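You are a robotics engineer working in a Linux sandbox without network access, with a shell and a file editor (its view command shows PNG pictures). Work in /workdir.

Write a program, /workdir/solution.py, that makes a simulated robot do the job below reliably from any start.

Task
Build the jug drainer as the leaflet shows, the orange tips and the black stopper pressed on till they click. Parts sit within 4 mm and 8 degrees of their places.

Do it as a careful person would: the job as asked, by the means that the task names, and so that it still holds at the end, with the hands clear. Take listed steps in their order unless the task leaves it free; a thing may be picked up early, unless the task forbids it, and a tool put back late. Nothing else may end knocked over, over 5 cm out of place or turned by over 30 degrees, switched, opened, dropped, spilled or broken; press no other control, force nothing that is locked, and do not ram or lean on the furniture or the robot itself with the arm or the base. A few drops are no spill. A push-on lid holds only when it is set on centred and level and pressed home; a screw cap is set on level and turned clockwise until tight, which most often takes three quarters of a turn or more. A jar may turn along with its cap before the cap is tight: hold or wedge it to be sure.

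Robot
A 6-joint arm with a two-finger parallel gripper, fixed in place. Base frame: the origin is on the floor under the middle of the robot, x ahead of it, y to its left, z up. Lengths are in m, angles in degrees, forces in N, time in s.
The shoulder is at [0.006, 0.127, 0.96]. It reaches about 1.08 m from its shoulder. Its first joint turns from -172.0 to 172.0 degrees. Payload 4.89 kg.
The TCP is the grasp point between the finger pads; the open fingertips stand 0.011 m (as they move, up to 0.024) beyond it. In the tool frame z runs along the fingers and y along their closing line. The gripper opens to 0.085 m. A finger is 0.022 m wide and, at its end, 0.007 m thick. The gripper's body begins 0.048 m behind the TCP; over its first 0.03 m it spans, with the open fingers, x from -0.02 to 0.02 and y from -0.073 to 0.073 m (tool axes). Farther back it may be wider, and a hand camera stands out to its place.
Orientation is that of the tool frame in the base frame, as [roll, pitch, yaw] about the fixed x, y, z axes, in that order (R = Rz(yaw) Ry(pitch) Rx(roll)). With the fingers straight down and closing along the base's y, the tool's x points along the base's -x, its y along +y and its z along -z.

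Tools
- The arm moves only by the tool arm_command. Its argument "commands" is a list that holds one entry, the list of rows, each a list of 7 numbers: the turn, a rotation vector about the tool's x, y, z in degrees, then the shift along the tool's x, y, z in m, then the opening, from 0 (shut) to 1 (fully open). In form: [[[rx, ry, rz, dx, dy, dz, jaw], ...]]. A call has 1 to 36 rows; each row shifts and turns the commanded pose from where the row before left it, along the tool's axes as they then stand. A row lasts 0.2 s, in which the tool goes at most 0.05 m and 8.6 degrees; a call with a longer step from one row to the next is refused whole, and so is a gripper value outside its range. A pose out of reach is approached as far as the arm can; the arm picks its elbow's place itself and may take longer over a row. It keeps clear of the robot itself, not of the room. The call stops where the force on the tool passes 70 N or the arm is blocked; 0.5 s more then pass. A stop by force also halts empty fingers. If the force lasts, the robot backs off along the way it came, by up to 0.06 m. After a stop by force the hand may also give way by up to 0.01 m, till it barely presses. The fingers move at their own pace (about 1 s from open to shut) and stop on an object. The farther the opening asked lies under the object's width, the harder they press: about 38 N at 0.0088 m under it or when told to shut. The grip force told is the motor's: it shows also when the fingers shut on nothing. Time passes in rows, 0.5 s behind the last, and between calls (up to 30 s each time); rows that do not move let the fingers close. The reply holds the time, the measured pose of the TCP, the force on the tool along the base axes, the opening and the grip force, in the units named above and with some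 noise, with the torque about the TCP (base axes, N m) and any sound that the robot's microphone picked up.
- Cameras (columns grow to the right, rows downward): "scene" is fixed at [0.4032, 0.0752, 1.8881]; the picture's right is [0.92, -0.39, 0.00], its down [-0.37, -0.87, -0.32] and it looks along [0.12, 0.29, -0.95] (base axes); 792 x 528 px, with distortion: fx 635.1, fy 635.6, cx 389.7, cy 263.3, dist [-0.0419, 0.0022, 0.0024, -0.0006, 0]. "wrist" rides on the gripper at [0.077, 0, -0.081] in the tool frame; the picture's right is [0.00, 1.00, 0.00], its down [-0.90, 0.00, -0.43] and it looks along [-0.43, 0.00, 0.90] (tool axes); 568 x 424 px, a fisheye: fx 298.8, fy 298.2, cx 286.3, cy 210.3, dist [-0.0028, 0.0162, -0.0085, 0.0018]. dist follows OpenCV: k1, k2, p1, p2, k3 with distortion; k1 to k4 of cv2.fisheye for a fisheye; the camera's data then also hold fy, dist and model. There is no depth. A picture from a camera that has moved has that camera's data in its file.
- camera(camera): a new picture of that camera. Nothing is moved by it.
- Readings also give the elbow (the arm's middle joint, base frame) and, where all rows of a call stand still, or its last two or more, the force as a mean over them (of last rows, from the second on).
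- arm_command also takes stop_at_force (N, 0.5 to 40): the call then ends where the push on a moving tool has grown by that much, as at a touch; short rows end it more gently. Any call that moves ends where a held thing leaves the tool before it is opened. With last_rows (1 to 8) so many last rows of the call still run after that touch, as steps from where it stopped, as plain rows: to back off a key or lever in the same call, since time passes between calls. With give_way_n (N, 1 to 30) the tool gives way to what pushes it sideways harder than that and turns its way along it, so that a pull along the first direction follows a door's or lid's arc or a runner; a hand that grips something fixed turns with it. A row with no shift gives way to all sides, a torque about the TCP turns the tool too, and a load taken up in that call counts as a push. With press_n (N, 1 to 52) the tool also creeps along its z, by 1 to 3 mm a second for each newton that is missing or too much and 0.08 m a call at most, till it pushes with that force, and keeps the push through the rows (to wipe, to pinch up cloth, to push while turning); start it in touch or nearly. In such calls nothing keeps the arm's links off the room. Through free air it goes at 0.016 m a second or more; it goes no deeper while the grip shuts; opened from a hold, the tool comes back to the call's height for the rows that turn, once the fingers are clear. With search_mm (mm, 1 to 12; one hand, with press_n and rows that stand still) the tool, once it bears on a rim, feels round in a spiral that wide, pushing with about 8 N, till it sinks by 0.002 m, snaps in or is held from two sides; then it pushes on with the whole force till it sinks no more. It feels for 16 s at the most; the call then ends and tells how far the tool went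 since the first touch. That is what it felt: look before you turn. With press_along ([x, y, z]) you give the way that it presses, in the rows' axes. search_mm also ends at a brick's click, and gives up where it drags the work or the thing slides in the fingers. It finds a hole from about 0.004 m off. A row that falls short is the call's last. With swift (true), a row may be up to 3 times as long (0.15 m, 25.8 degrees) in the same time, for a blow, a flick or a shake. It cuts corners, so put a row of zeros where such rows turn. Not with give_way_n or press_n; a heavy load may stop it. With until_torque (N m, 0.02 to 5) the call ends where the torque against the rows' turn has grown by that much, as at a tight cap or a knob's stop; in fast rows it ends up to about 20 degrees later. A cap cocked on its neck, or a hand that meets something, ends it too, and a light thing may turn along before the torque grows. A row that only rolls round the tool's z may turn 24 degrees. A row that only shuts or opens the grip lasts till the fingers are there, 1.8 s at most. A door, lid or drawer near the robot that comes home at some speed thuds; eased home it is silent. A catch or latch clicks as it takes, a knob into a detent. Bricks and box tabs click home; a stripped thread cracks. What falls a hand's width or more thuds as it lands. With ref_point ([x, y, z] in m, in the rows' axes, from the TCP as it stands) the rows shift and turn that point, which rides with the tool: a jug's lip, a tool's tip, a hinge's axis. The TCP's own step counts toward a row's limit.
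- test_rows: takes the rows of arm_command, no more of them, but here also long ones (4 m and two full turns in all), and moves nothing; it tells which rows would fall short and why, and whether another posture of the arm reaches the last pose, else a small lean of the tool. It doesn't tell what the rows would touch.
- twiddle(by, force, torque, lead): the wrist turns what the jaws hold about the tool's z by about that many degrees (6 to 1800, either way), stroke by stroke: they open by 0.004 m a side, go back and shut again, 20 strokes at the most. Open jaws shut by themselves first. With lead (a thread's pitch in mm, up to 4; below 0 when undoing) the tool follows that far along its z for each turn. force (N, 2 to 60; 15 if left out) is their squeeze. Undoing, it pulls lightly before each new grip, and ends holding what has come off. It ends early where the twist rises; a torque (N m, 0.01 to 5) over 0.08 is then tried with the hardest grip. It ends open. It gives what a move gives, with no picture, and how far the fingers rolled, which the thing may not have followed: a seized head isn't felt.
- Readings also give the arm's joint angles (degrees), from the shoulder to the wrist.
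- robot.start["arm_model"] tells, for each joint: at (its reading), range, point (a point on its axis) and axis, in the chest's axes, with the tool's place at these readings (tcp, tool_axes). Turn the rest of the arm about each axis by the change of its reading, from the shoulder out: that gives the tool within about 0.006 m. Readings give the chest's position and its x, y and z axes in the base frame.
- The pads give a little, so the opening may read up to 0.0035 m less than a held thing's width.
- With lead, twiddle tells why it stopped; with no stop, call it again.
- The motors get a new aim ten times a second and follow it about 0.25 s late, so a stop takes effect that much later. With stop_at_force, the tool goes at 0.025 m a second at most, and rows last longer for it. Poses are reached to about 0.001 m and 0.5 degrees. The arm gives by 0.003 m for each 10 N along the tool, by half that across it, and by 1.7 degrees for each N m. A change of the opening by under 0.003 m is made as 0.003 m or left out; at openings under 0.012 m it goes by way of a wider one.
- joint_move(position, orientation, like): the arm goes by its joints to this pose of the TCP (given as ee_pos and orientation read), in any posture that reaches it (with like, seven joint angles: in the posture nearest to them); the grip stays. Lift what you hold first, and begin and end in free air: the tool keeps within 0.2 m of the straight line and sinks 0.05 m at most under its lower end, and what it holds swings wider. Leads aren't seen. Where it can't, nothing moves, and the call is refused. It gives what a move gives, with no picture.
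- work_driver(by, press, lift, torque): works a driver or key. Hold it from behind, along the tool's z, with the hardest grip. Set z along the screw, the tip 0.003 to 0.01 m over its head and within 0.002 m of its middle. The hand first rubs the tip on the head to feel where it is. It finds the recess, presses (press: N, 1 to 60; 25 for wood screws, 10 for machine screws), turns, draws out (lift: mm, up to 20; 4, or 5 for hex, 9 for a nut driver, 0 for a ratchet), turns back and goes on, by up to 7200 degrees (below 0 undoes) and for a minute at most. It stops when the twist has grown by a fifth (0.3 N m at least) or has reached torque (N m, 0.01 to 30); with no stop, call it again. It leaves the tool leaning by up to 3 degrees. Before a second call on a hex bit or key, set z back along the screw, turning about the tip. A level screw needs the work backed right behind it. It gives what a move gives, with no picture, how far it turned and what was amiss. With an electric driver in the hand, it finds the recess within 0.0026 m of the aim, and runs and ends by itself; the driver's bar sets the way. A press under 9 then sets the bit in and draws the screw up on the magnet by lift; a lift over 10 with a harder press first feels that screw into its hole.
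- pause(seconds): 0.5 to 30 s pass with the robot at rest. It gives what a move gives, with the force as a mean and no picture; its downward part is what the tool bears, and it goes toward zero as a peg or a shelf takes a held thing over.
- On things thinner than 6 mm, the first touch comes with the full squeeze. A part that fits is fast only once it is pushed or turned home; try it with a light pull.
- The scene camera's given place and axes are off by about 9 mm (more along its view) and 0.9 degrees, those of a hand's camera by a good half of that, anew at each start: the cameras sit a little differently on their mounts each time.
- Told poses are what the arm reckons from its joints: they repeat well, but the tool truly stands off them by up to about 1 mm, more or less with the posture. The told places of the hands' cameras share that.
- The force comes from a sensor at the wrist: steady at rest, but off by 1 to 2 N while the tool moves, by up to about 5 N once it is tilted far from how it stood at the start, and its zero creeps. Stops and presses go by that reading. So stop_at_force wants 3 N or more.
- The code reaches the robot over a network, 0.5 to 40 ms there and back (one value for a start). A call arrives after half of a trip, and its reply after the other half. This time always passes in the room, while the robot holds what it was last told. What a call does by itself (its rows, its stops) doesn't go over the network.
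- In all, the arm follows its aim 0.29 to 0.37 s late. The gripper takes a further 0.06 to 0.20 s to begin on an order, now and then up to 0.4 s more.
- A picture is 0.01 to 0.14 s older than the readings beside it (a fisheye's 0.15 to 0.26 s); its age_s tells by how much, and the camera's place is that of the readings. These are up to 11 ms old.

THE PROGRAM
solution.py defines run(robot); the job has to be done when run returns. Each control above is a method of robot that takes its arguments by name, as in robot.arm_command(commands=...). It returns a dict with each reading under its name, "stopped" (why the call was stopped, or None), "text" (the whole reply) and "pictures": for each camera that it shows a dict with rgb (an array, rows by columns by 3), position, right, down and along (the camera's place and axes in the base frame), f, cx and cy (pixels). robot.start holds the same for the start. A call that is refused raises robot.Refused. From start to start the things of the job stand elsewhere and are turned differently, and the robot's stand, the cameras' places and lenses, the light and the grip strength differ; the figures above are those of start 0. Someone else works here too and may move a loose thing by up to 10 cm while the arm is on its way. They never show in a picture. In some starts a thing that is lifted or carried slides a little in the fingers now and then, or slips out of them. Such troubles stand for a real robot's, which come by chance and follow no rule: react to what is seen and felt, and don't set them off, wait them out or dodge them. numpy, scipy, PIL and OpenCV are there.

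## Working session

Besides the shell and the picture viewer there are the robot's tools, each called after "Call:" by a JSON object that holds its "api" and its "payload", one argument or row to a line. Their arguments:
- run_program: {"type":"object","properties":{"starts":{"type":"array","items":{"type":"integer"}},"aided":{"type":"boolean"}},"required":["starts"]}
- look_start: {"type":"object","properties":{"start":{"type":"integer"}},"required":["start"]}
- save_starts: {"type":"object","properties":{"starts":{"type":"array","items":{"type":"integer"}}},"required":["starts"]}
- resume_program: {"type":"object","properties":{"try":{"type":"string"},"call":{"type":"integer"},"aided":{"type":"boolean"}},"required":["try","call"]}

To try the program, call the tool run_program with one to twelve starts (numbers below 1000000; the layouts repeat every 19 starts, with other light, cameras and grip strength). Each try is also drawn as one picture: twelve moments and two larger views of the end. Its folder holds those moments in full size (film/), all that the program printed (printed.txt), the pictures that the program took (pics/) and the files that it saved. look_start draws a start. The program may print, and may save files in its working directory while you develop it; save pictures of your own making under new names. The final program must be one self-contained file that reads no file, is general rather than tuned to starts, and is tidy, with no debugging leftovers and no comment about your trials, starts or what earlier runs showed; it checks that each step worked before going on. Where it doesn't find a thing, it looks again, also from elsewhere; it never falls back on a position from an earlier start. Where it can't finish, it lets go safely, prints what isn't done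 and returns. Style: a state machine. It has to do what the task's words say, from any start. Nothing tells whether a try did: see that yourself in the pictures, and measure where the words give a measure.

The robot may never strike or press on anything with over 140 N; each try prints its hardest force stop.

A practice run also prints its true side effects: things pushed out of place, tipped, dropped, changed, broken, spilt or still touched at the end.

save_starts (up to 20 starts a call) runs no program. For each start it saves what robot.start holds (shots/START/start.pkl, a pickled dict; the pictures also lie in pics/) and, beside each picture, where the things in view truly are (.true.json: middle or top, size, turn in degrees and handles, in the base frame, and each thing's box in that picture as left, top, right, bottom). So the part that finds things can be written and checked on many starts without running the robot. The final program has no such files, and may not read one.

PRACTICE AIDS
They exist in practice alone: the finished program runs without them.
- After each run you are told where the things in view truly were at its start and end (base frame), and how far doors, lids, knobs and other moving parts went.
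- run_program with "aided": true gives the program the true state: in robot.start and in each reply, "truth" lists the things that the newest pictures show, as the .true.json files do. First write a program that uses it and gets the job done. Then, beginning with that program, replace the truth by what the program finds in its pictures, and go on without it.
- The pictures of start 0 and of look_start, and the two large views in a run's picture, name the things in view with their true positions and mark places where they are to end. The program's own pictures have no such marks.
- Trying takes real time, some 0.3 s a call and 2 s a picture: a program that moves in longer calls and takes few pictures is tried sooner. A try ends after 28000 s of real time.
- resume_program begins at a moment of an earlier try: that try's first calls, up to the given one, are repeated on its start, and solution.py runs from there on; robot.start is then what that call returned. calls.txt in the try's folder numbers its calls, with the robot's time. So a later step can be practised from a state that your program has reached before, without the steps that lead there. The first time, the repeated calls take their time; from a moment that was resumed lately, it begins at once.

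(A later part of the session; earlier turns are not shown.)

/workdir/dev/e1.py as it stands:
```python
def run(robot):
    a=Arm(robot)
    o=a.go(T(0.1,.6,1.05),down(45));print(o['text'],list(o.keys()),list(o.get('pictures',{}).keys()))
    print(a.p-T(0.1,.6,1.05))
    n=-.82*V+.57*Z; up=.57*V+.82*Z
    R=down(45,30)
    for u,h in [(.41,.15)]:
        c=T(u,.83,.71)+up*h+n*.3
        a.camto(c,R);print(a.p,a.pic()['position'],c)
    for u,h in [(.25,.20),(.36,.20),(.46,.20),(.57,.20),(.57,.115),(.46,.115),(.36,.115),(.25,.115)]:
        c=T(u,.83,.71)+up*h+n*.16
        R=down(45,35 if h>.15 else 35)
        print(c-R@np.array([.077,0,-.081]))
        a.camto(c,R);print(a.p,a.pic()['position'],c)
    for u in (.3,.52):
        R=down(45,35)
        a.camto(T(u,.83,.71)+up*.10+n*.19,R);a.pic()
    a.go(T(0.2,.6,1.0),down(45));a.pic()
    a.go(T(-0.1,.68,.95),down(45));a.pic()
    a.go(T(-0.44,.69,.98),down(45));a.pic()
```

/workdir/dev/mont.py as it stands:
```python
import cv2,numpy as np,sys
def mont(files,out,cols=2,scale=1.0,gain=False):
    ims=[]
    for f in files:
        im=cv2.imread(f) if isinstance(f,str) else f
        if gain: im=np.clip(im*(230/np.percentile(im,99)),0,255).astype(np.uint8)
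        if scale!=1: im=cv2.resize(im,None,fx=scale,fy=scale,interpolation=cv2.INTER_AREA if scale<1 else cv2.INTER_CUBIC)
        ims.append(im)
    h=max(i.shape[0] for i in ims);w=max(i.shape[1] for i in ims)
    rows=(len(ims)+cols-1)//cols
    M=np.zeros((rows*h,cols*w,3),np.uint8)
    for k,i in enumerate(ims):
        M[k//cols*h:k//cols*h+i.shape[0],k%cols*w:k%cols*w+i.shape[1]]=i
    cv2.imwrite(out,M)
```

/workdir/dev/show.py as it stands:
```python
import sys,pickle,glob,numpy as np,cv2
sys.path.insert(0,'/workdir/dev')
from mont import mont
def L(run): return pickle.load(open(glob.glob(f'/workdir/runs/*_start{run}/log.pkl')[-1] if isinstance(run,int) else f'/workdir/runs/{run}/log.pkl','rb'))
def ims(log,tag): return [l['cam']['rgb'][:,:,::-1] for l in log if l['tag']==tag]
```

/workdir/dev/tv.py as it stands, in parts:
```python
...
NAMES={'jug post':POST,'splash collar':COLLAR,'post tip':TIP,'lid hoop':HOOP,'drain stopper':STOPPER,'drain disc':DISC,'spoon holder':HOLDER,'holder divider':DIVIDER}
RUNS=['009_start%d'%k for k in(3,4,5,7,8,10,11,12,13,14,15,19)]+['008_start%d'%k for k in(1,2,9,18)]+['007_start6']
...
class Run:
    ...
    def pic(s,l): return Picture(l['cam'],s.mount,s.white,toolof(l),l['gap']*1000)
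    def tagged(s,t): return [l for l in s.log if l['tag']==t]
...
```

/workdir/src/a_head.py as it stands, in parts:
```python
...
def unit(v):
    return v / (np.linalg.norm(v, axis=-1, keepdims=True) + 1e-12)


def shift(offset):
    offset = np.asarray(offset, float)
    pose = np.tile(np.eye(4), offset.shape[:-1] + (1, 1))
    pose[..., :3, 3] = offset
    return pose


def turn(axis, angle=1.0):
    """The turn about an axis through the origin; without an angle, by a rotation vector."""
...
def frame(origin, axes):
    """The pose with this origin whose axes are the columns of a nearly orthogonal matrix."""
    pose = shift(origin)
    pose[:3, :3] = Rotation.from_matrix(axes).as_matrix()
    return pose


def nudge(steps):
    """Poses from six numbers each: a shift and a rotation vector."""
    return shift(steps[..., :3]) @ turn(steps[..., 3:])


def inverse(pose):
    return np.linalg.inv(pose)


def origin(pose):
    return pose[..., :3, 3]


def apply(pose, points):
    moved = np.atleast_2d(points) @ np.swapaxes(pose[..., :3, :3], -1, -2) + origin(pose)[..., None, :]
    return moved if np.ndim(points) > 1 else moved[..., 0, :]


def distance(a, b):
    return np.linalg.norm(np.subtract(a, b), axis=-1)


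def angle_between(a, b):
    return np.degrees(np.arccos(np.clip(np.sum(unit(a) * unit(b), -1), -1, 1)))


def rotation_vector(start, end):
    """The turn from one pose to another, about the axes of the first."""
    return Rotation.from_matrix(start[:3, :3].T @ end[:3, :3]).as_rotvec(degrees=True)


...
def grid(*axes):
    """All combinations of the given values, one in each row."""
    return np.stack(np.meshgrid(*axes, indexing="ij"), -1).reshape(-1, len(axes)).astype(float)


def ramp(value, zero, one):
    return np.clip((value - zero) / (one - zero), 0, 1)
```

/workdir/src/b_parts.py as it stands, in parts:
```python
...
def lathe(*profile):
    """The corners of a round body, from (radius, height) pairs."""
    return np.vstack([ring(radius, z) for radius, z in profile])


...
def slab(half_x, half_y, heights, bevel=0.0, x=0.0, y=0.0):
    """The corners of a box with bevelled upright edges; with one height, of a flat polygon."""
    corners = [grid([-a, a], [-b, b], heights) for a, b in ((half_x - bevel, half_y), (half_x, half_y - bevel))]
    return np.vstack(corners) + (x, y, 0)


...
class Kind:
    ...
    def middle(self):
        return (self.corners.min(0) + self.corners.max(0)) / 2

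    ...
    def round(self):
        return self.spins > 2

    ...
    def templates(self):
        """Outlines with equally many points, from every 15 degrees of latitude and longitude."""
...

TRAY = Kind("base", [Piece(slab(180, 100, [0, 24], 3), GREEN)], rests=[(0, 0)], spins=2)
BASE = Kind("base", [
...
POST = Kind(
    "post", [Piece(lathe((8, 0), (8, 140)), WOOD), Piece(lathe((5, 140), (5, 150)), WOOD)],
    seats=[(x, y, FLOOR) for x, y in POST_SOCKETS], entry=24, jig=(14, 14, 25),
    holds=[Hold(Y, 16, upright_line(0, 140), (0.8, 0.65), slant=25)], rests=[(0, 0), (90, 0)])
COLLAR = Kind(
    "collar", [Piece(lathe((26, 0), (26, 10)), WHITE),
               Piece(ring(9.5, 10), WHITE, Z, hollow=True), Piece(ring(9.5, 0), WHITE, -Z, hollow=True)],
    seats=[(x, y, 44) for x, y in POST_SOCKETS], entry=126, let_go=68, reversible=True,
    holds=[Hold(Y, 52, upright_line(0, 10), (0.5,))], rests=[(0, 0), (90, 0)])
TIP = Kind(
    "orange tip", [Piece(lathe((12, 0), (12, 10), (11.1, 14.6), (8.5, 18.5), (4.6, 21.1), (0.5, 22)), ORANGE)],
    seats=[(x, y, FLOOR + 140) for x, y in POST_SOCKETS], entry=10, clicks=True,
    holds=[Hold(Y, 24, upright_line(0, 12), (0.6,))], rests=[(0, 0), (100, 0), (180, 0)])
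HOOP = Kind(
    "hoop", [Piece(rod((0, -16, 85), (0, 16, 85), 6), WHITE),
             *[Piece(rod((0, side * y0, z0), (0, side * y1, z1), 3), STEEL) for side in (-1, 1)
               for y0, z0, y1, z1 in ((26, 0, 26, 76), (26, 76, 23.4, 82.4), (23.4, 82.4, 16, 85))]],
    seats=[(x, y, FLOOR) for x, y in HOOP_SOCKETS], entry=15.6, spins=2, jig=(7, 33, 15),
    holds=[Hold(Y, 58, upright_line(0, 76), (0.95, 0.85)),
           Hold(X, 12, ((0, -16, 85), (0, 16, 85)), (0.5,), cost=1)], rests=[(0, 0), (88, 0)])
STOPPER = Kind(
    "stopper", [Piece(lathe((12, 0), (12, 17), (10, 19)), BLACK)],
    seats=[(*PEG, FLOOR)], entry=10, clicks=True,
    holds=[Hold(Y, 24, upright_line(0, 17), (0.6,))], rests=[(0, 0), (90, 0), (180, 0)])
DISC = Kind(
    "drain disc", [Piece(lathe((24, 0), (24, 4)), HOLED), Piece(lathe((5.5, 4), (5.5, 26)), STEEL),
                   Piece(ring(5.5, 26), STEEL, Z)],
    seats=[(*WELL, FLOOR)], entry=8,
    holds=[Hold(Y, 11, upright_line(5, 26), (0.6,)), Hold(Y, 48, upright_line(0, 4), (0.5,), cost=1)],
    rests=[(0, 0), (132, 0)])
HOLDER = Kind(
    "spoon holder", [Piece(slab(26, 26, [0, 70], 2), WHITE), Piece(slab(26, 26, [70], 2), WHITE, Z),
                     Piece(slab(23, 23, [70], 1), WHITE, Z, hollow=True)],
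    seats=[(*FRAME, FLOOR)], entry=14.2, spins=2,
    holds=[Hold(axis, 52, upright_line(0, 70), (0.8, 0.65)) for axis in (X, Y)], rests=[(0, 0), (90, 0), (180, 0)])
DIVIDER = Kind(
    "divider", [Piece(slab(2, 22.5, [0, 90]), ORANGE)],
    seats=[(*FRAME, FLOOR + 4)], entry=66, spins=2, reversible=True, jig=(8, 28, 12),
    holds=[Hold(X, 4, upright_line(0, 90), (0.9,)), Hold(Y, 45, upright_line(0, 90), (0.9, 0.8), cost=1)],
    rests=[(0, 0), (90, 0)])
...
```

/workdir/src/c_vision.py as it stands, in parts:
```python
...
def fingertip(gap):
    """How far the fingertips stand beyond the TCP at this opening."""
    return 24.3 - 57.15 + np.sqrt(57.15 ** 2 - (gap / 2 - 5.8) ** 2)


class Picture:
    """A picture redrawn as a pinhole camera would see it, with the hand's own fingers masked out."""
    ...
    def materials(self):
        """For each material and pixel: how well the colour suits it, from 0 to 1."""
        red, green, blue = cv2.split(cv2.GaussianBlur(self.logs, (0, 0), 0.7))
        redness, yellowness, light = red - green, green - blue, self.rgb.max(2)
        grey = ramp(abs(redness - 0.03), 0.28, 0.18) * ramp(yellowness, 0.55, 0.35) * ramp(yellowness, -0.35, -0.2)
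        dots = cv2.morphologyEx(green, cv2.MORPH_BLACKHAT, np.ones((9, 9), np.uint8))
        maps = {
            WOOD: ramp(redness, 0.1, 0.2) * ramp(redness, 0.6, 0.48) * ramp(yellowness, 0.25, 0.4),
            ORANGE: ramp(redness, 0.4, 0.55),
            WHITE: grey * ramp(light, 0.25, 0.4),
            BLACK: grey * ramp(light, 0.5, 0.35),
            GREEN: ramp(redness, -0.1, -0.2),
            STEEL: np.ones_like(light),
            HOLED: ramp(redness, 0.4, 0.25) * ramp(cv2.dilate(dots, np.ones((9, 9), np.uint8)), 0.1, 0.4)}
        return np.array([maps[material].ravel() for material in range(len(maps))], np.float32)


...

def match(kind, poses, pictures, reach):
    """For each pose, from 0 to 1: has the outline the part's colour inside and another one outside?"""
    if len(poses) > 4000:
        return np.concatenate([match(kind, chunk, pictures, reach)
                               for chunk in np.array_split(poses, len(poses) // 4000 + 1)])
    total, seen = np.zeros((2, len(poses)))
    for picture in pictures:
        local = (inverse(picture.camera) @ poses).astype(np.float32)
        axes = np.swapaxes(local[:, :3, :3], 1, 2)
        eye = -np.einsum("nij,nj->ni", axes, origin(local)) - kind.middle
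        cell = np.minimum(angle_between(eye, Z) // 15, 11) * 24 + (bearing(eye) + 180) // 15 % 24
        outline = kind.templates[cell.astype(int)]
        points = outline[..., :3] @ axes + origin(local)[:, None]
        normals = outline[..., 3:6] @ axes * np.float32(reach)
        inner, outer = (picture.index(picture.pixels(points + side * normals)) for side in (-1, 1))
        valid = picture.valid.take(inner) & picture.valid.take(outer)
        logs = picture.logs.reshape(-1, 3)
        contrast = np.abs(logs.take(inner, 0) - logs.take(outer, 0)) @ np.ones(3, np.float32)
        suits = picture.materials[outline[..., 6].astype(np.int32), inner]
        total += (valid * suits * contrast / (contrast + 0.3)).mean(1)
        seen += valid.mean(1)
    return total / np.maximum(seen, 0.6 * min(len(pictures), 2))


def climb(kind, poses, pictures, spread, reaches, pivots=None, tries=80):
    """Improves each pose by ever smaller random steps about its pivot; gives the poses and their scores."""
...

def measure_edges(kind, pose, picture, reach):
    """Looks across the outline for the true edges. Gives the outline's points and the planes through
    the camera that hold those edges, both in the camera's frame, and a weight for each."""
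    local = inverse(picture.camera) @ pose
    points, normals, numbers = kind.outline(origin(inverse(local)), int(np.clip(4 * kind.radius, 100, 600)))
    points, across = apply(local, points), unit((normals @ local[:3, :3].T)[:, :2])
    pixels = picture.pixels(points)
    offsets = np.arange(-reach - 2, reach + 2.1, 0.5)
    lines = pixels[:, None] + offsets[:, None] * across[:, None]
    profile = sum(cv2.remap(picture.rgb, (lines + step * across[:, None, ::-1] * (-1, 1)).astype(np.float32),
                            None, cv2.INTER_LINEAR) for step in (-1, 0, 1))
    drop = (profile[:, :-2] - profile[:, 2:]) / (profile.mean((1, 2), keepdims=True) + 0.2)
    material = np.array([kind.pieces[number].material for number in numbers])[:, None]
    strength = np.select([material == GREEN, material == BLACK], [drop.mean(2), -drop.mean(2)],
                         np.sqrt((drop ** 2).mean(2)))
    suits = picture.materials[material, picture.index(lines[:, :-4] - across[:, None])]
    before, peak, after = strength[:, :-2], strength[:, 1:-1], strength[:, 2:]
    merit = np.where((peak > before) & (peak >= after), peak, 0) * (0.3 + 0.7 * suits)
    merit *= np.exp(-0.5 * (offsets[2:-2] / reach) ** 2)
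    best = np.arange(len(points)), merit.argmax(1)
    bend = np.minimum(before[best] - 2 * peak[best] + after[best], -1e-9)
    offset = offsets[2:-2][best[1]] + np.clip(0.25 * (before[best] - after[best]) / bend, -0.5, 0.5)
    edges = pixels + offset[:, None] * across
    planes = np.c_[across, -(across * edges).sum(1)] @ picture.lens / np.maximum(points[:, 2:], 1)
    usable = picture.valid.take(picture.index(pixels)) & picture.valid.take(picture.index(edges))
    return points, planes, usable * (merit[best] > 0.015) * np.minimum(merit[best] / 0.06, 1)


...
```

View /workdir/view/a.png

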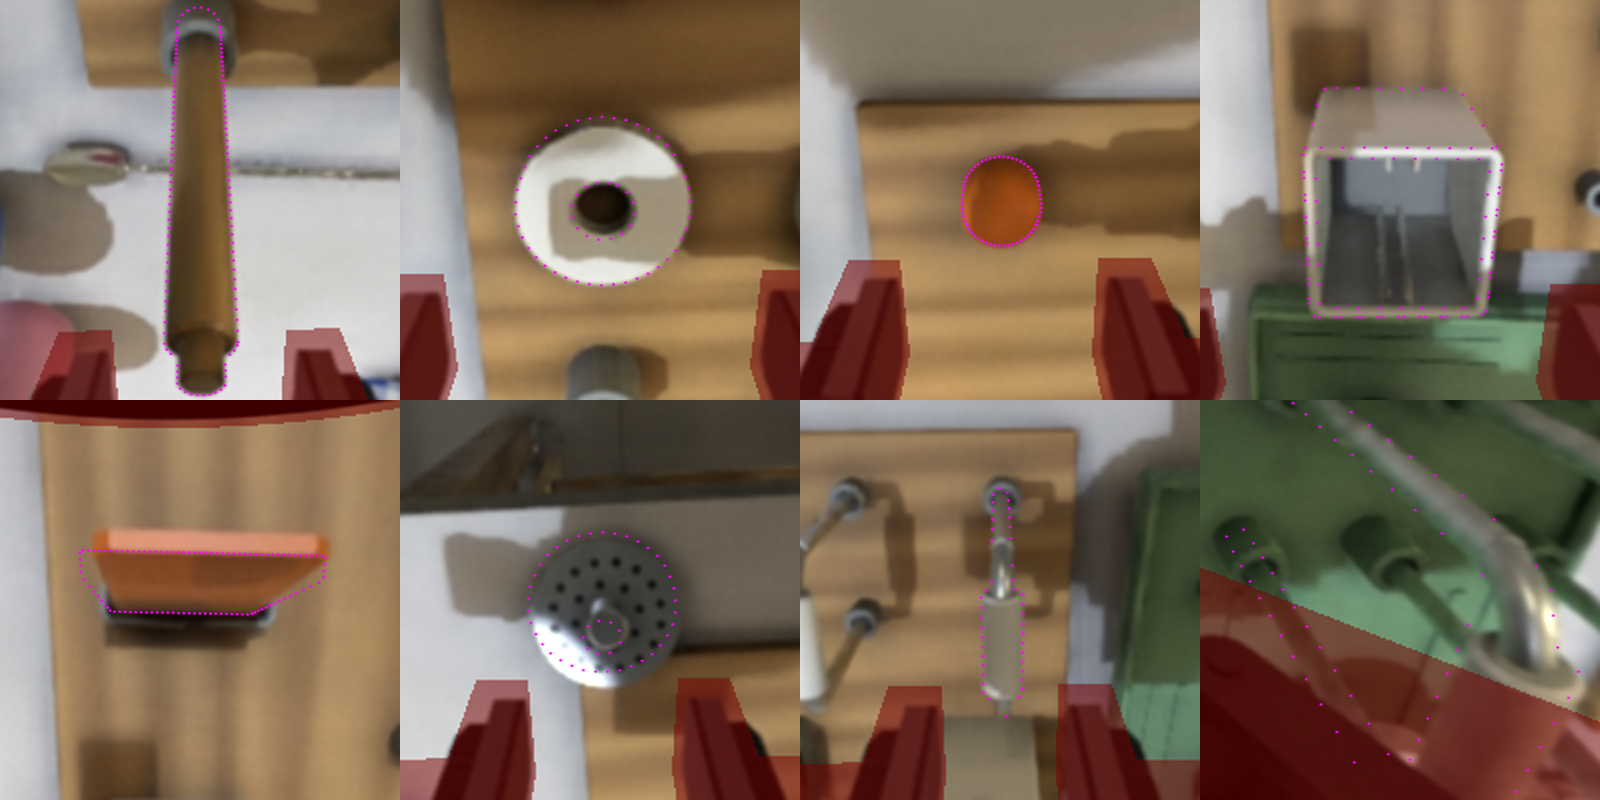

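```bash
cd /workdir; python - <<'E'
import re
s=open('src/c_vision.py').read()
s=s.replace('''grey = ramp(abs(redness - 0.03), 0.28, 0.18) * ramp(yellowness, 0.55, 0.35) * ramp(yellowness, -0.35, -0.2)''','''grey = ramp(abs(redness - 0.02), 0.2, 0.12) * ramp(abs(yellowness - 0.04), 0.3, 0.2)''')
s=s.replace('ramp(redness, 0.1, 0.2) * ramp(redness, 0.6, 0.48) * ramp(yellowness, 0.25, 0.4)','ramp(redness, 0.03, 0.1) * ramp(redness, 0.42, 0.34) * ramp(yellowness, 0.17, 0.27)')
s=s.replace('ramp(redness, 0.4, 0.55)','ramp(redness, 0.3, 0.42)').replace('ramp(redness, -0.1, -0.2)','ramp(redness, -0.08, -0.16)').replace('HOLED: ramp(redness, 0.4, 0.25)','HOLED: ramp(redness, 0.25, 0.15)')
s=s.replace('def match(kind, poses, pictures, reach):','def match(kind, poses, pictures, reach, every=1):').replace('match(kind, chunk, pictures, reach)','match(kind, chunk, pictures, reach, every)')
s=s.replace('outline = kind.templates[cell.astype(int)]','outline = kind.templates[cell.astype(int), ::every]')
s=s.replace('def measure_edges(','''def attitudes(kind, tilt, step):
    """The ways a part can lie at this tilt with its middle over the origin, a step apart at its rim."""
    tilted = turn(Y, tilt) @ shift(-kind.middle)
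    corners = apply(tilted, kind.corners)
    span = 360 / kind.spins if tilt % 180 == 0 else 360
    count = 1 if span < 90 else int(np.radians(span) * distance(corners[:, :2], 0).max() / (1.6 * step)) + 1
    return shift(-Z * corners[:, 2].min()) @ turn(Z, np.arange(count) * span / count) @ tilted


def peaks(kind, poses, scores, apart, most):
    """The numbers of the best poses that lie apart from one another."""
    ends = apply(poses, kind.middle + np.array([[0, 0, -0.5], [0, 0, 0.5]]) * kind.middle[2])
    order, chosen = np.argsort(-scores), []
    while len(order) and len(chosen) < most:
        chosen.append(order[0])
        order = order[distance(ends[order], ends[order[0]]).max(1) > apart]
    return chosen


def search(kind, pictures, spots, tilts, step=3.0):
    """Looks for parts that rest on any of the spots. Gives (score, pose) pairs, the best first."""
    turned = np.concatenate([attitudes(kind, tilt, step) for tilt in tilts])
    views = np.array([unit(apply(inverse(picture.camera), spots + Z * kind.middle[2]))[:, 2] for picture in pictures])
    found = []
    for number, picture in enumerate(pictures):
        mine = spots[views.argmax(0) == number]
        if len(mine) == 0:
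            continue
        near = [pictures[other] for other in np.argsort(-views[:, views.argmax(0) == number].mean(1))[:3]]
        scores = np.array([match(kind, shift(mine) @ attitude, [picture], step, every=3) for attitude in turned])
        which, where = np.unravel_index(np.argsort(-scores, axis=None)[:6000], scores.shape)
        poses = shift(mine[where]) @ turned[which]
        poses = poses[peaks(kind, poses, match(kind, poses, near, step), 3 * step, 16)]
        sway = np.degrees(1.2 * step / kind.radius)
        poses, scores = climb(kind, poses, near, [step, step, 1.5 * step, sway, sway, sway],
                              step * np.array([1, 1, 1, 0.8, 0.8, 0.7, 0.7, 0.7]))
        found += zip(scores, poses)
    return sorted(found, key=lambda pair: -pair[0])


def measure_edges(''')
open('src/c_vision.py','w').write(s)
s=open('src/b_parts.py').read()
s=s.replace('rests=[(0, 0)], spins=2','spins=2').replace('rests=[(0, 0), (90, 0)]','rests=(0, 90)').replace('rests=[(0, 0), (100, 0), (180, 0)]','rests=(0, 100, 180)').replace('rests=[(0, 0), (88, 0)]','rests=(0, 88)').replace('rests=[(0, 0), (90, 0), (180, 0)]','rests=(0, 90, 180)').replace('rests=[(0, 0), (132, 0)]','rests=(0, 132)')
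open('src/b_parts.py','w').write(s)
E
cat > dev/t3.py <<'E'
exec(open('/workdir/dev/tv.py').read())
def distinct(k,f):
    out=[]
    for s,T in f:
        if all(distance(apply(T,k.middle),apply(U,k.middle))>22 for _,U in out): out.append((s,T))
    return out
for name in RUNS[int(sys.argv[1])::2]:
    r=Run(name);line=name[4:].ljust(8);t0=time.time()
    for tag,kinds,xs in[('left',[POST,COLLAR,TIP],(-560,-190)),('right',[HOOP,STOPPER,DISC,HOLDER,DIVIDER],(190,660))]:
        ls=r.tagged(tag)[:2]
        if len(ls)<2: continue
        ps=[r.pic(l) for l in ls];spots=apply(r.base,grid(np.arange(*xs,3),np.arange(-190,130,3),[6]))
        for k in kinds:
            f=distinct(k,search(k,ps,spots,[0]))[:len(k.seats)+1]
            tr=[np.array(t['centre'])*1000 for l in r.log for t in l['truth'] if NAMES.get(t['name']) is k]
            line+=' %s:'%k.name[-6:]+','.join('%d%s'%(100*s,'' if tr and distance(tr,apply(T,k.middle)).min()<5 else 'x') for s,T in f)
    print(line,'%.0fs'%(time.time()-t0),flush=True)
E
export OMP_NUM_THREADS=1 OPENBLAS_NUM_THREADS=1; python dev/t3.py 0 > /tmp/o0 & python dev/t3.py 1 > /tmp/o1; wait; cat /tmp/o0 /tmp/o1
```

```text
start3   post:64,60,58,55x collar:85,84,83,40x ge tip:74,73,73 hoop:76x,69,67,61x topper:91x,41x n disc:52x,41x holder:69,42x ivider:45,29x 5s
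start5   post:67,66,65,56x collar:87,85,85,50x ge tip:74,73,72 hoop:75,70,69,58x topper:88x,40x n disc:55,47x holder:70x,45x ivider:48,27x 5s
start8   post:60,54x,54x,50 collar:85,85,85,48x ge tip:73,72,70 hoop:73x,73x,72,57x topper:89x,41x n disc:40x,38x holder:68,48x ivider:41x,28x 5s
start11  post:63,62,58x,52x collar:85,85,83,42x ge tip:71,71,70 hoop:72x,70,66,62x topper:87x,45x n disc:35x,34x holder:66,46x ivider:45x,31x 5s
start13  post:66,63x,60,53x collar:86,86,85,51x ge tip:73x,73,73 hoop:75,73,71x,58x topper:90x,44x n disc:49x,45 holder:72,45x ivider:53,32x 5s
start15  post:56x,49,47x,45 collar:82,82,82,39x ge tip:71,69,69 hoop:74,72x,69,55x topper:88x,51x n disc:37x,35x holder:65x,47x ivider:40x,26x 5s
start1   post:69x,66,65,53x collar:85,85,84,45x ge tip:73,73,72 hoop:76,73x,71,63x topper:89x,42x n disc:59x,53x holder:69,48x ivider:51x,28x 5s
start9   post:61,59,56,51x collar:85,85,85,43x ge tip:74,73,70 hoop:79,72,69,61x topper:83x,44x n disc:57x,45x holder:66,46x ivider:48x,27x 4s
start6   post:77x,72x,70x,69x collar:85,85,84,55x ge tip:75,74,72 hoop:73,72,72,62x topper:86x,40x n disc:67x,53 holder:68,51x ivider:47x,38x 5s
start4   post:76x,69x,63,63 collar:85,84,84,58x ge tip:74,73,73 hoop:75,73x,70,57x topper:88x,39x n disc:51x,41x holder:70,40x ivider:46x,28x 5s
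start7   post:64,61,61x,58x collar:85,85,84,54x ge tip:72,71,70 hoop:74,70,69,56x topper:88x,47x n disc:45x,38x holder:68,47x ivider:38,26x 5s
start10  post:62x,59x,58x,53x collar:84,84,83,55x ge tip:72,72,70 hoop:75x,72x,66,57x topper:86x,51x n disc:37x,36x holder:65x,44x ivider:40x,28x 5s
start12  post:65,64x,59,59x collar:85,85,84,51x ge tip:73,73,71 hoop:75,75x,73,62x topper:85x,39x n disc:57x,52x holder:69,47x ivider:42x,32x 5s
start14  post:63,62,58,54x collar:86,86,85,51x ge tip:73,72,71 hoop:72,70,68,60x topper:90x,43x n disc:42x,38x holder:69,56x ivider:40x,28x 5s
start19  post:63x,58x,55,53x collar:85,85,84,59x ge tip:74,73,71 hoop:73,68,67,64x topper:86x,46x n disc:45x,39x holder:69,46x ivider:47x,31x 5s
start2   post:60x,58x,58x,50x collar:84,84,84,53x ge tip:73,72,71 hoop:72,70x,70,70x topper:84x,48x n disc:36x,36x holder:68,45x ivider:42x,31x 5s
start18  post:58x,56,52x,49x collar:84,84,84,50x ge tip:72,72,70 hoop:74x,72,70,56x topper:85x,42x n disc:46x,34x holder:68,45x ivider:45x,30x 4s
```

```bash
cd /workdir/src; cat > d_plan.py <<'E'
# ---------------------------------------------------------------- room to move

SHOULDER = np.array([60.0, 0, 960])
CAMERA = np.array([77.0, 0, -81])
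FULL_OPENING = 85
SPARE_OPENING = 13


def posture(poses):
    """The arm's three wrist points, the way its last joint counts from, and that joint's angle."""
    along = poses[..., :3, 2]
    wrist = origin(poses) - 242 * along
    radial = (wrist - SHOULDER) * (1, 1, 0)
    sine = np.minimum(134 / distance(radial, 0), 1)[..., None]
    sideways = sine * unit(radial) + np.sqrt(1 - sine ** 2) * np.cross(Z, unit(radial))
    back = unit(np.cross(sideways, along))
    points = np.stack([wrist, wrist + 100 * back, wrist + 100 * back - 134 * sideways], -2)
    roll = np.arctan2(np.sum(np.cross(along, back) * poses[..., :3, 0], -1), np.sum(back * poses[..., :3, 0], -1))
    return points, back, np.degrees(roll)


def strain(poses, rise):
    """How awkward these tool poses are for the arm, which must also be able to rise from them."""
    points, _, roll = posture(poses)
    offset = points[..., 2, :] - SHOULDER
    stretch = np.maximum(distance(offset, 0), distance(offset + rise * Z, 0))
    lean = angle_between(poses[..., :3, 2], -Z)
    possible = (stretch < 808) & (distance(offset[..., :2], 0) > 170) & (abs(roll) < 160) & (lean < 64)
    return np.where(possible, (lean / 50) ** 2 + (roll / 180) ** 2 / 2 + ramp(stretch, 770, 808), np.inf)


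def sweep(start, goal, shares):
    """Tool poses on the straight way between two, along which the last joint stays in its range."""
    poses = start + shares[:, None, None] * (goal - start)
    along = poses[:, :3, 2] = unit(poses[:, :3, 2])
    back = posture(poses)[1]
    roll = np.radians(np.interp(shares, [0, 1], [posture(start)[2], posture(goal)[2]]))[:, None]
    poses[:, :3, 0] = back * np.cos(roll) + np.cross(along, back) * np.sin(roll)
    poses[:, :3, 1] = np.cross(along, poses[:, :3, 0])
    return poses


def block(low, high, spacing):
    return grid(*[np.linspace(a, b, int(np.ceil((b - a) / spacing)) + 1) for a, b in zip(low, high)])


def finger_points(narrow, wide):
    """The room that the fingers' ends sweep between two openings."""
    tip = fingertip(narrow)
    one = np.vstack([block((-11, narrow / 2, tip - 14), (11, wide / 2 + 7, tip), 7),
                     block((-11, narrow / 2, tip - 38), (11, wide / 2 + 13, tip - 22), 9)])
    return np.vstack([one, one * (1, -1, 1)])


def body_points(wide):
    """The room that the rest of the hand and its camera take."""
    link = block((-16, wide / 2 + 4, -38), (16, wide / 2 + 26, -26), 12)
    return np.vstack([link, link * (1, -1, 1), block((-20, -70, -72), (20, 70, -50), 14),
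                      block((-36, -45, -150), (36, 45, -88), 19), lathe((20, -180), (42, -180), (42, -215)),
                      block((66, -16, -108), (98, 16, -78), 16), block((45, 0, -125), (85, 0, -110), 15)])


class Terrain:
    """The heights of all that is known to stand on the table, on a grid along the base."""
    CELL = 2.0
    CORNER = np.array([-900.0, -400])
    CLUTTER_BEGINS = 135
    CLUTTER_HEIGHT = 260

    def __init__(self, kit, boards, base, obstacles):
        self.kit = kit
        self.heights = np.zeros((400, 900), np.float32)
        for corners in boards:
            self.paint(corners)
        self.paint(apply(base, slab(174, 94, [FLOOR])))
        self.ground = self.heights.copy()
        self.paint(apply(base, TRAY.corners))
        self.paint(apply(base, slab(172, 92, [FLOOR])), hollow=True)
        for piece in BASE.pieces:
            corners = piece.corners * (1, 1, 0) + FLOOR * Z if piece.hollow else piece.corners
            self.paint(apply(base, corners), piece.hollow)
        for corners in obstacles:
            self.paint(corners)
        self.padded = cv2.dilate(self.heights, cv2.getStructuringElement(cv2.MORPH_ELLIPSE, (11, 11)))
        behind = self.CORNER[1] + self.CELL * np.arange(400) - self.CLUTTER_BEGINS
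        self.wary = np.maximum(self.padded, self.CLUTTER_HEIGHT * ramp(behind, 0, 50)[:, None])

    def paint(self, corners, hollow=False):
        local = apply(inverse(self.kit), corners)
        cells = np.round((local[:, :2] - self.CORNER) / self.CELL).astype(np.int32)
        inside = cv2.fillConvexPoly(np.zeros(self.heights.shape, np.uint8), cv2.convexHull(cells), 1) > 0
        top = local[:, 2].max()
        self.heights[inside] = top if hollow else np.maximum(self.heights[inside], top)

    def above(self, layer, points):
        """How high the points are over one of the layers."""
        local = (points - origin(self.kit)).astype(np.float32) @ self.kit[:3, :3].astype(np.float32)
        column, row = (np.clip((local[..., axis] - self.CORNER[axis]) / self.CELL + 0.5, 0, size - 1).astype(np.int32)
                       for axis, size in enumerate(layer.shape[::-1]))
        return local[..., 2] - layer[row, column]

    def spots(self, local):
        """The points on the ground at these places, which are given along and across the base."""
        points = apply(self.kit, np.c_[local, np.zeros(len(local))])
        return points - self.above(self.ground, points)[:, None] * Z

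    def arm_clearance(self, poses, layer):
        points = posture(poses)[0][..., None, :] + lathe((20, -58), (55, -35))[::4]
        return self.above(layer, points).min((-1, -2))

    def headroom(self, poses, opening, load=None):
        """How far the hand, and a load given by points in the tool's frame, could sink on the way."""
        points = np.vstack([finger_points(opening, opening), body_points(opening)] + ([] if load is None else [load]))
        return np.minimum(self.above(self.wary, apply(poses, points)).min(-1), self.arm_clearance(poses, self.wary))

    def cost(self, poses, width):
        """How bad it is to shut or open the fingers on a thing of this width at each of the poses."""
        wide = min(width + SPARE_OPENING, FULL_OPENING)
        shape, poses = poses.shape[:-2], poses.reshape(-1, 4, 4)
        cost = strain(poses, 100) + (angle_between(poses[:, :3, 1], Z) - 90) ** 2 / 400
        left = np.flatnonzero(cost < np.inf)
        fingers = self.above(self.heights, apply(poses[left], finger_points(width, wide))).min(-1, initial=99)
        cost[left] += np.where(fingers < 0.7, np.inf, 0.1 * ramp(fingers, 2, 0.7))
        left = np.flatnonzero(cost < np.inf)
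        body = apply(poses[left], body_points(wide))
        room = np.minimum(self.above(self.padded, body).min(-1), self.arm_clearance(poses[left], self.padded))
        doubtful = np.minimum(self.above(self.wary, body[:, ::3]).min(-1), self.arm_clearance(poses[left], self.wary))
        cost[left] += np.where(room < 2, np.inf, ramp(room, 12, 2) + np.maximum(-doubtful, 0) / 30)
        return cost.reshape(shape)


# ---------------------------------------------------------------- grips

@dataclass
class Plan:
    """How to take a part and where to put it: the tool's pose in the part's frame, and the part's poses."""
    cost: float
    grip: np.ndarray
    width: float
    start: np.ndarray
    end: np.ndarray
    final: bool


def grips(kind, hold):
    """The tool poses in the part's frame that make this hold, and how poor a grip each one is."""
    start, end = np.array(hold.line, float)
    contact = np.linspace(start, end, int(distance(start, end)) * 2 + 1)
    aim, slant, depth = grid(hold.aims, np.arange(-120, 121, 7.5), np.arange(-10.5, 18.1, 1.5)).T
    tip = fingertip(hold.width)
    poses = (shift(start + aim[:, None] * (end - start)) @ frame((0, 0, 0), np.c_[np.cross(hold.axis, -Z), hold.axis, -Z])
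             @ turn(Y, -slant) @ shift((depth - tip)[:, None] * Z))
    x, _, z = np.moveaxis(apply(inverse(poses), contact), -1, 0)
    overlap = ((abs(x) < 11) & (z < tip) & (z > tip - 37)).sum(1) / 2
    x, y, z = np.moveaxis(apply(inverse(poses), kind.surface), -1, 0)
    in_the_way = (abs(x) < 12.5) & (z < tip + 1) & (abs(y) > hold.width / 2 + 1) | (abs(x) < 25) & (z < -32)
    cost = (hold.cost + 4 * ramp(overlap, min(22, distance(start, end)), 0) ** 2 + 0.04 * (18 - depth)
            + abs(slant - hold.slant) / 60 + abs(aim - hold.aims[0]))
    usable = (overlap >= 2.5) & ~in_the_way.any(1)
    return poses[usable], cost[usable]


def alike(kind, pose):
    """All poses in which the part looks as in this one; a round one has a level y axis in the first."""
    if kind.round and angle_between(pose[:3, 2], Z) % 179 > 1:
        level = unit(np.cross(Z, pose[:3, 2]))
        pose = frame(origin(pose), np.c_[np.cross(level, pose[:3, 2]), level, pose[:3, 2]])
    poses = pose @ turn(Z, np.arange(kind.spins) * 360 / kind.spins)
    return np.concatenate([poses, poses @ kind.flip]) if kind.reversible else poses


def plan_move(kind, pose, ends, penalties, terrain, final, shunned):
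    """The cheapest plan that takes the part from its pose to one of the ends, or None."""
    starts, plans = alike(kind, pose), []
    for hold in kind.holds:
        poses, costs = grips(kind, hold)
        tools = starts @ poses[:, None]
        taking = terrain.cost(tools, hold.width)
        for tool in shunned:
            taking += 3 * ((distance(origin(tools), origin(tool)) < 15) & (distance(tools[..., :3, :3], tool[:3, :3]).max(-1) < 0.2))
        left = np.flatnonzero(taking.min(1) < np.inf)
        if len(left):
            putting = terrain.cost(ends @ poses[left, None], hold.width) + penalties
            total = costs[left] + taking[left].min(1) + putting.min(1)
            best = total.argmin()
            plans.append(Plan(total[best], poses[left[best]], hold.width, starts[taking[left[best]].argmin()],
                              ends[putting[best].argmin()], final))
    return min((plan for plan in plans if plan.cost < np.inf), key=lambda plan: plan.cost, default=None)


E
cat > e_hand.py <<'E'
# ---------------------------------------------------------------- the hand

class Slipped(Exception):
    """The held part has left the fingers."""


class Blocked(Exception):
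    """The arm did not get where it was sent."""


class Hand:
    """The arm, its gripper and its camera. Rows count from the commanded pose, so that is kept in aim."""

    def __init__(self, robot):
        self.robot = robot
        self.mount = np.eye(4)
        self.white = None
        self.opening = FULL_OPENING
        self.held_width = None
        self.clicked = False
        self.read(robot.start)
        self.aim = self.pose

    def read(self, reply):
        axes = Rotation.from_euler("xyz", reply["orientation"], degrees=True).as_matrix()
        self.pose = frame(1000 * np.array(reply["ee_pos"]), axes)
        self.gap = 1000 * reply["finger_gap"]
        self.stopped = reply.get("stopped")
        self.clicked |= any(sound in str(reply.get("heard")) for sound in ("snap", "click"))

    def send(self, steps, **options):
        rows = [[*map(float, step), self.opening / FULL_OPENING] for step in steps]
        self.read(self.robot.arm_command(commands=[rows], **options))
        if self.stopped or "press_n" in options:
            self.aim = self.pose
        self.check_load()

    def check_load(self):
        if self.held_width and ("left the tool" in str(self.stopped) or self.gap < self.held_width - 2.5):
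            self.held_width = None
            raise Slipped

    def move(self, goal, pace=40.0, touch=None):
        """Goes straight to a pose, by at most pace in a row. With touch, a force in N, it stops at a
        push of that size, and tells whether it did."""
        shares = np.linspace(0, 1, 41)
        way = sweep(self.aim, goal, shares)
        effort = np.cumsum([0] + [max(distance(origin(a), origin(b)) / pace, distance(rotation_vector(a, b), 0) / 7.5, 1e-6)
                                  for a, b in zip(way, way[1:])])
        times = np.linspace(0, 1, int(effort[-1] * (1 if touch else 1.5)) + 2)
        if not touch:
            times = np.r_[times ** 2 * (3 - 2 * times), 1]
        way = sweep(self.aim, goal, np.interp(times * effort[-1], effort, shares))
        steps = [np.r_[rotation_vector(a, b), origin(inverse(a) @ b) / 1000] for a, b in zip(way, way[1:])]
        for first in range(0, len(steps), 36):
            self.send(steps[first:first + 36], **({"stop_at_force": touch} if touch else {}))
            if self.stopped and touch:
                return True
            if self.stopped:
                raise Blocked
        error = np.r_[origin(inverse(goal) @ self.pose), rotation_vector(goal, self.pose)]
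        if distance(error[:3], 0) > 6 or distance(error[3:], 0) > 3:
            self.aim = self.pose
            raise Blocked
        self.aim = goal @ nudge(0.25 * np.clip(error, -1, 1))
        return False

    def rise(self, height, pace=25.0):
        self.move(shift(height * Z) @ self.aim, pace)

    def travel(self, goal, terrain, load=None, margin=35):
        """Goes up, across and down again, so that hand and load pass over everything by the margin."""
        way = sweep(self.aim, goal, np.linspace(0, 1, 60))
        needed = origin(way)[:, 2] + margin - terrain.headroom(way, max(self.gap, self.opening), load)
        ends = origin(way)[[0, -1], 2]
        if np.all(needed <= origin(way)[:, 2] + 5):
            self.move(goal)
            return
        level = max(needed.max(), ends.min())
        if level > ends[0] + 1:
            self.rise(level - ends[0])
        if level > ends[1] + 1:
            self.move(shift((level - ends[1]) * Z) @ goal)
        self.move(goal, 25 if level > ends[1] + 1 else 40)

    def open(self, opening):
        self.held_width = None
        if abs(min(opening, FULL_OPENING) - self.opening) > 0.1:
            self.opening = min(opening, FULL_OPENING)
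            self.send(np.zeros((2, 6)))

    def take(self, width):
        """Shuts the fingers, and tells whether a thing of about this width is between them."""
        self.open(0)
        if max(width - 5, width / 2) < self.gap < width + 3:
            self.held_width = self.gap
        self.clicked = False
        return self.held_width is not None

    def press(self, force, **options):
        down = [float(share) for share in -self.aim[2, :3]]
        self.send(np.zeros((10, 6)), press_n=force, press_along=down, **options)

    def look(self, camera="wrist"):
        reply = self.robot.camera(camera=camera)
        shot = reply["pictures"][camera]
        if camera != "wrist":
            return Picture(shot, np.eye(4))
        if "ee_pos" in reply:
            self.read(reply)
        self.check_load()
        return Picture(shot, self.mount, self.white, self.pose, self.gap)


E
cd /workdir; cat runs/009_start4/calls.txt | head -12; grep -h -A3 "EXTRA" runs/009_start4/o.txt | cut -c1-250 | head -12; cat runs/009_start4/printed.txt | head; grep -n "camera" dev/e1.py dev/lib.py | head -5; cat runs/002_start1/printed.txt 2>/dev/null | head -30 | cut -c1-300
```

```text
1 1.7 s arm_command
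2 1.7 s camera
3 5.4 s arm_command
4 5.4 s camera
5 8.9 s arm_command
6 8.9 s camera
7 12.2 s arm_command
8 12.2 s camera
9 15.5 s arm_command
10 15.5 s camera
11 18.9 s arm_command
12 18.9 s camera
   EXTRA 188.0 {'heard': 'snap'} []
   press 30 [0.65 0.33 0.89] [-0.4, 0.7, 23.3] None []
   pressed [ 1.23 -0.28 -9.04]
   off [ -1.6  -0.1 -11.2] [-0.1, 0.1, 0.0]
--
   EXTRA 213.2 {'heard': 'snap'} []
   press 30 [0.56 0.41 0.89] [-0.4, 0.3, 23.1] None []
   pressed [ 1.6   1.05 -9.44]
   off [ -1.8  -0.5 -10.6] [0.0, 0.1, -0.2]
--
   EXTRA 237.8 {'heard': 'snap'} []
   press 30 [0.48 0.49 0.89] [-0.1, 0.0, 23.6] None []
dev/lib.py:7:    """head: direction (deg) the camera looks; lean>0 fingers point forward"""
dev/lib.py:36:        return s.r.camera(camera='wrist')['pictures']['wrist']
```

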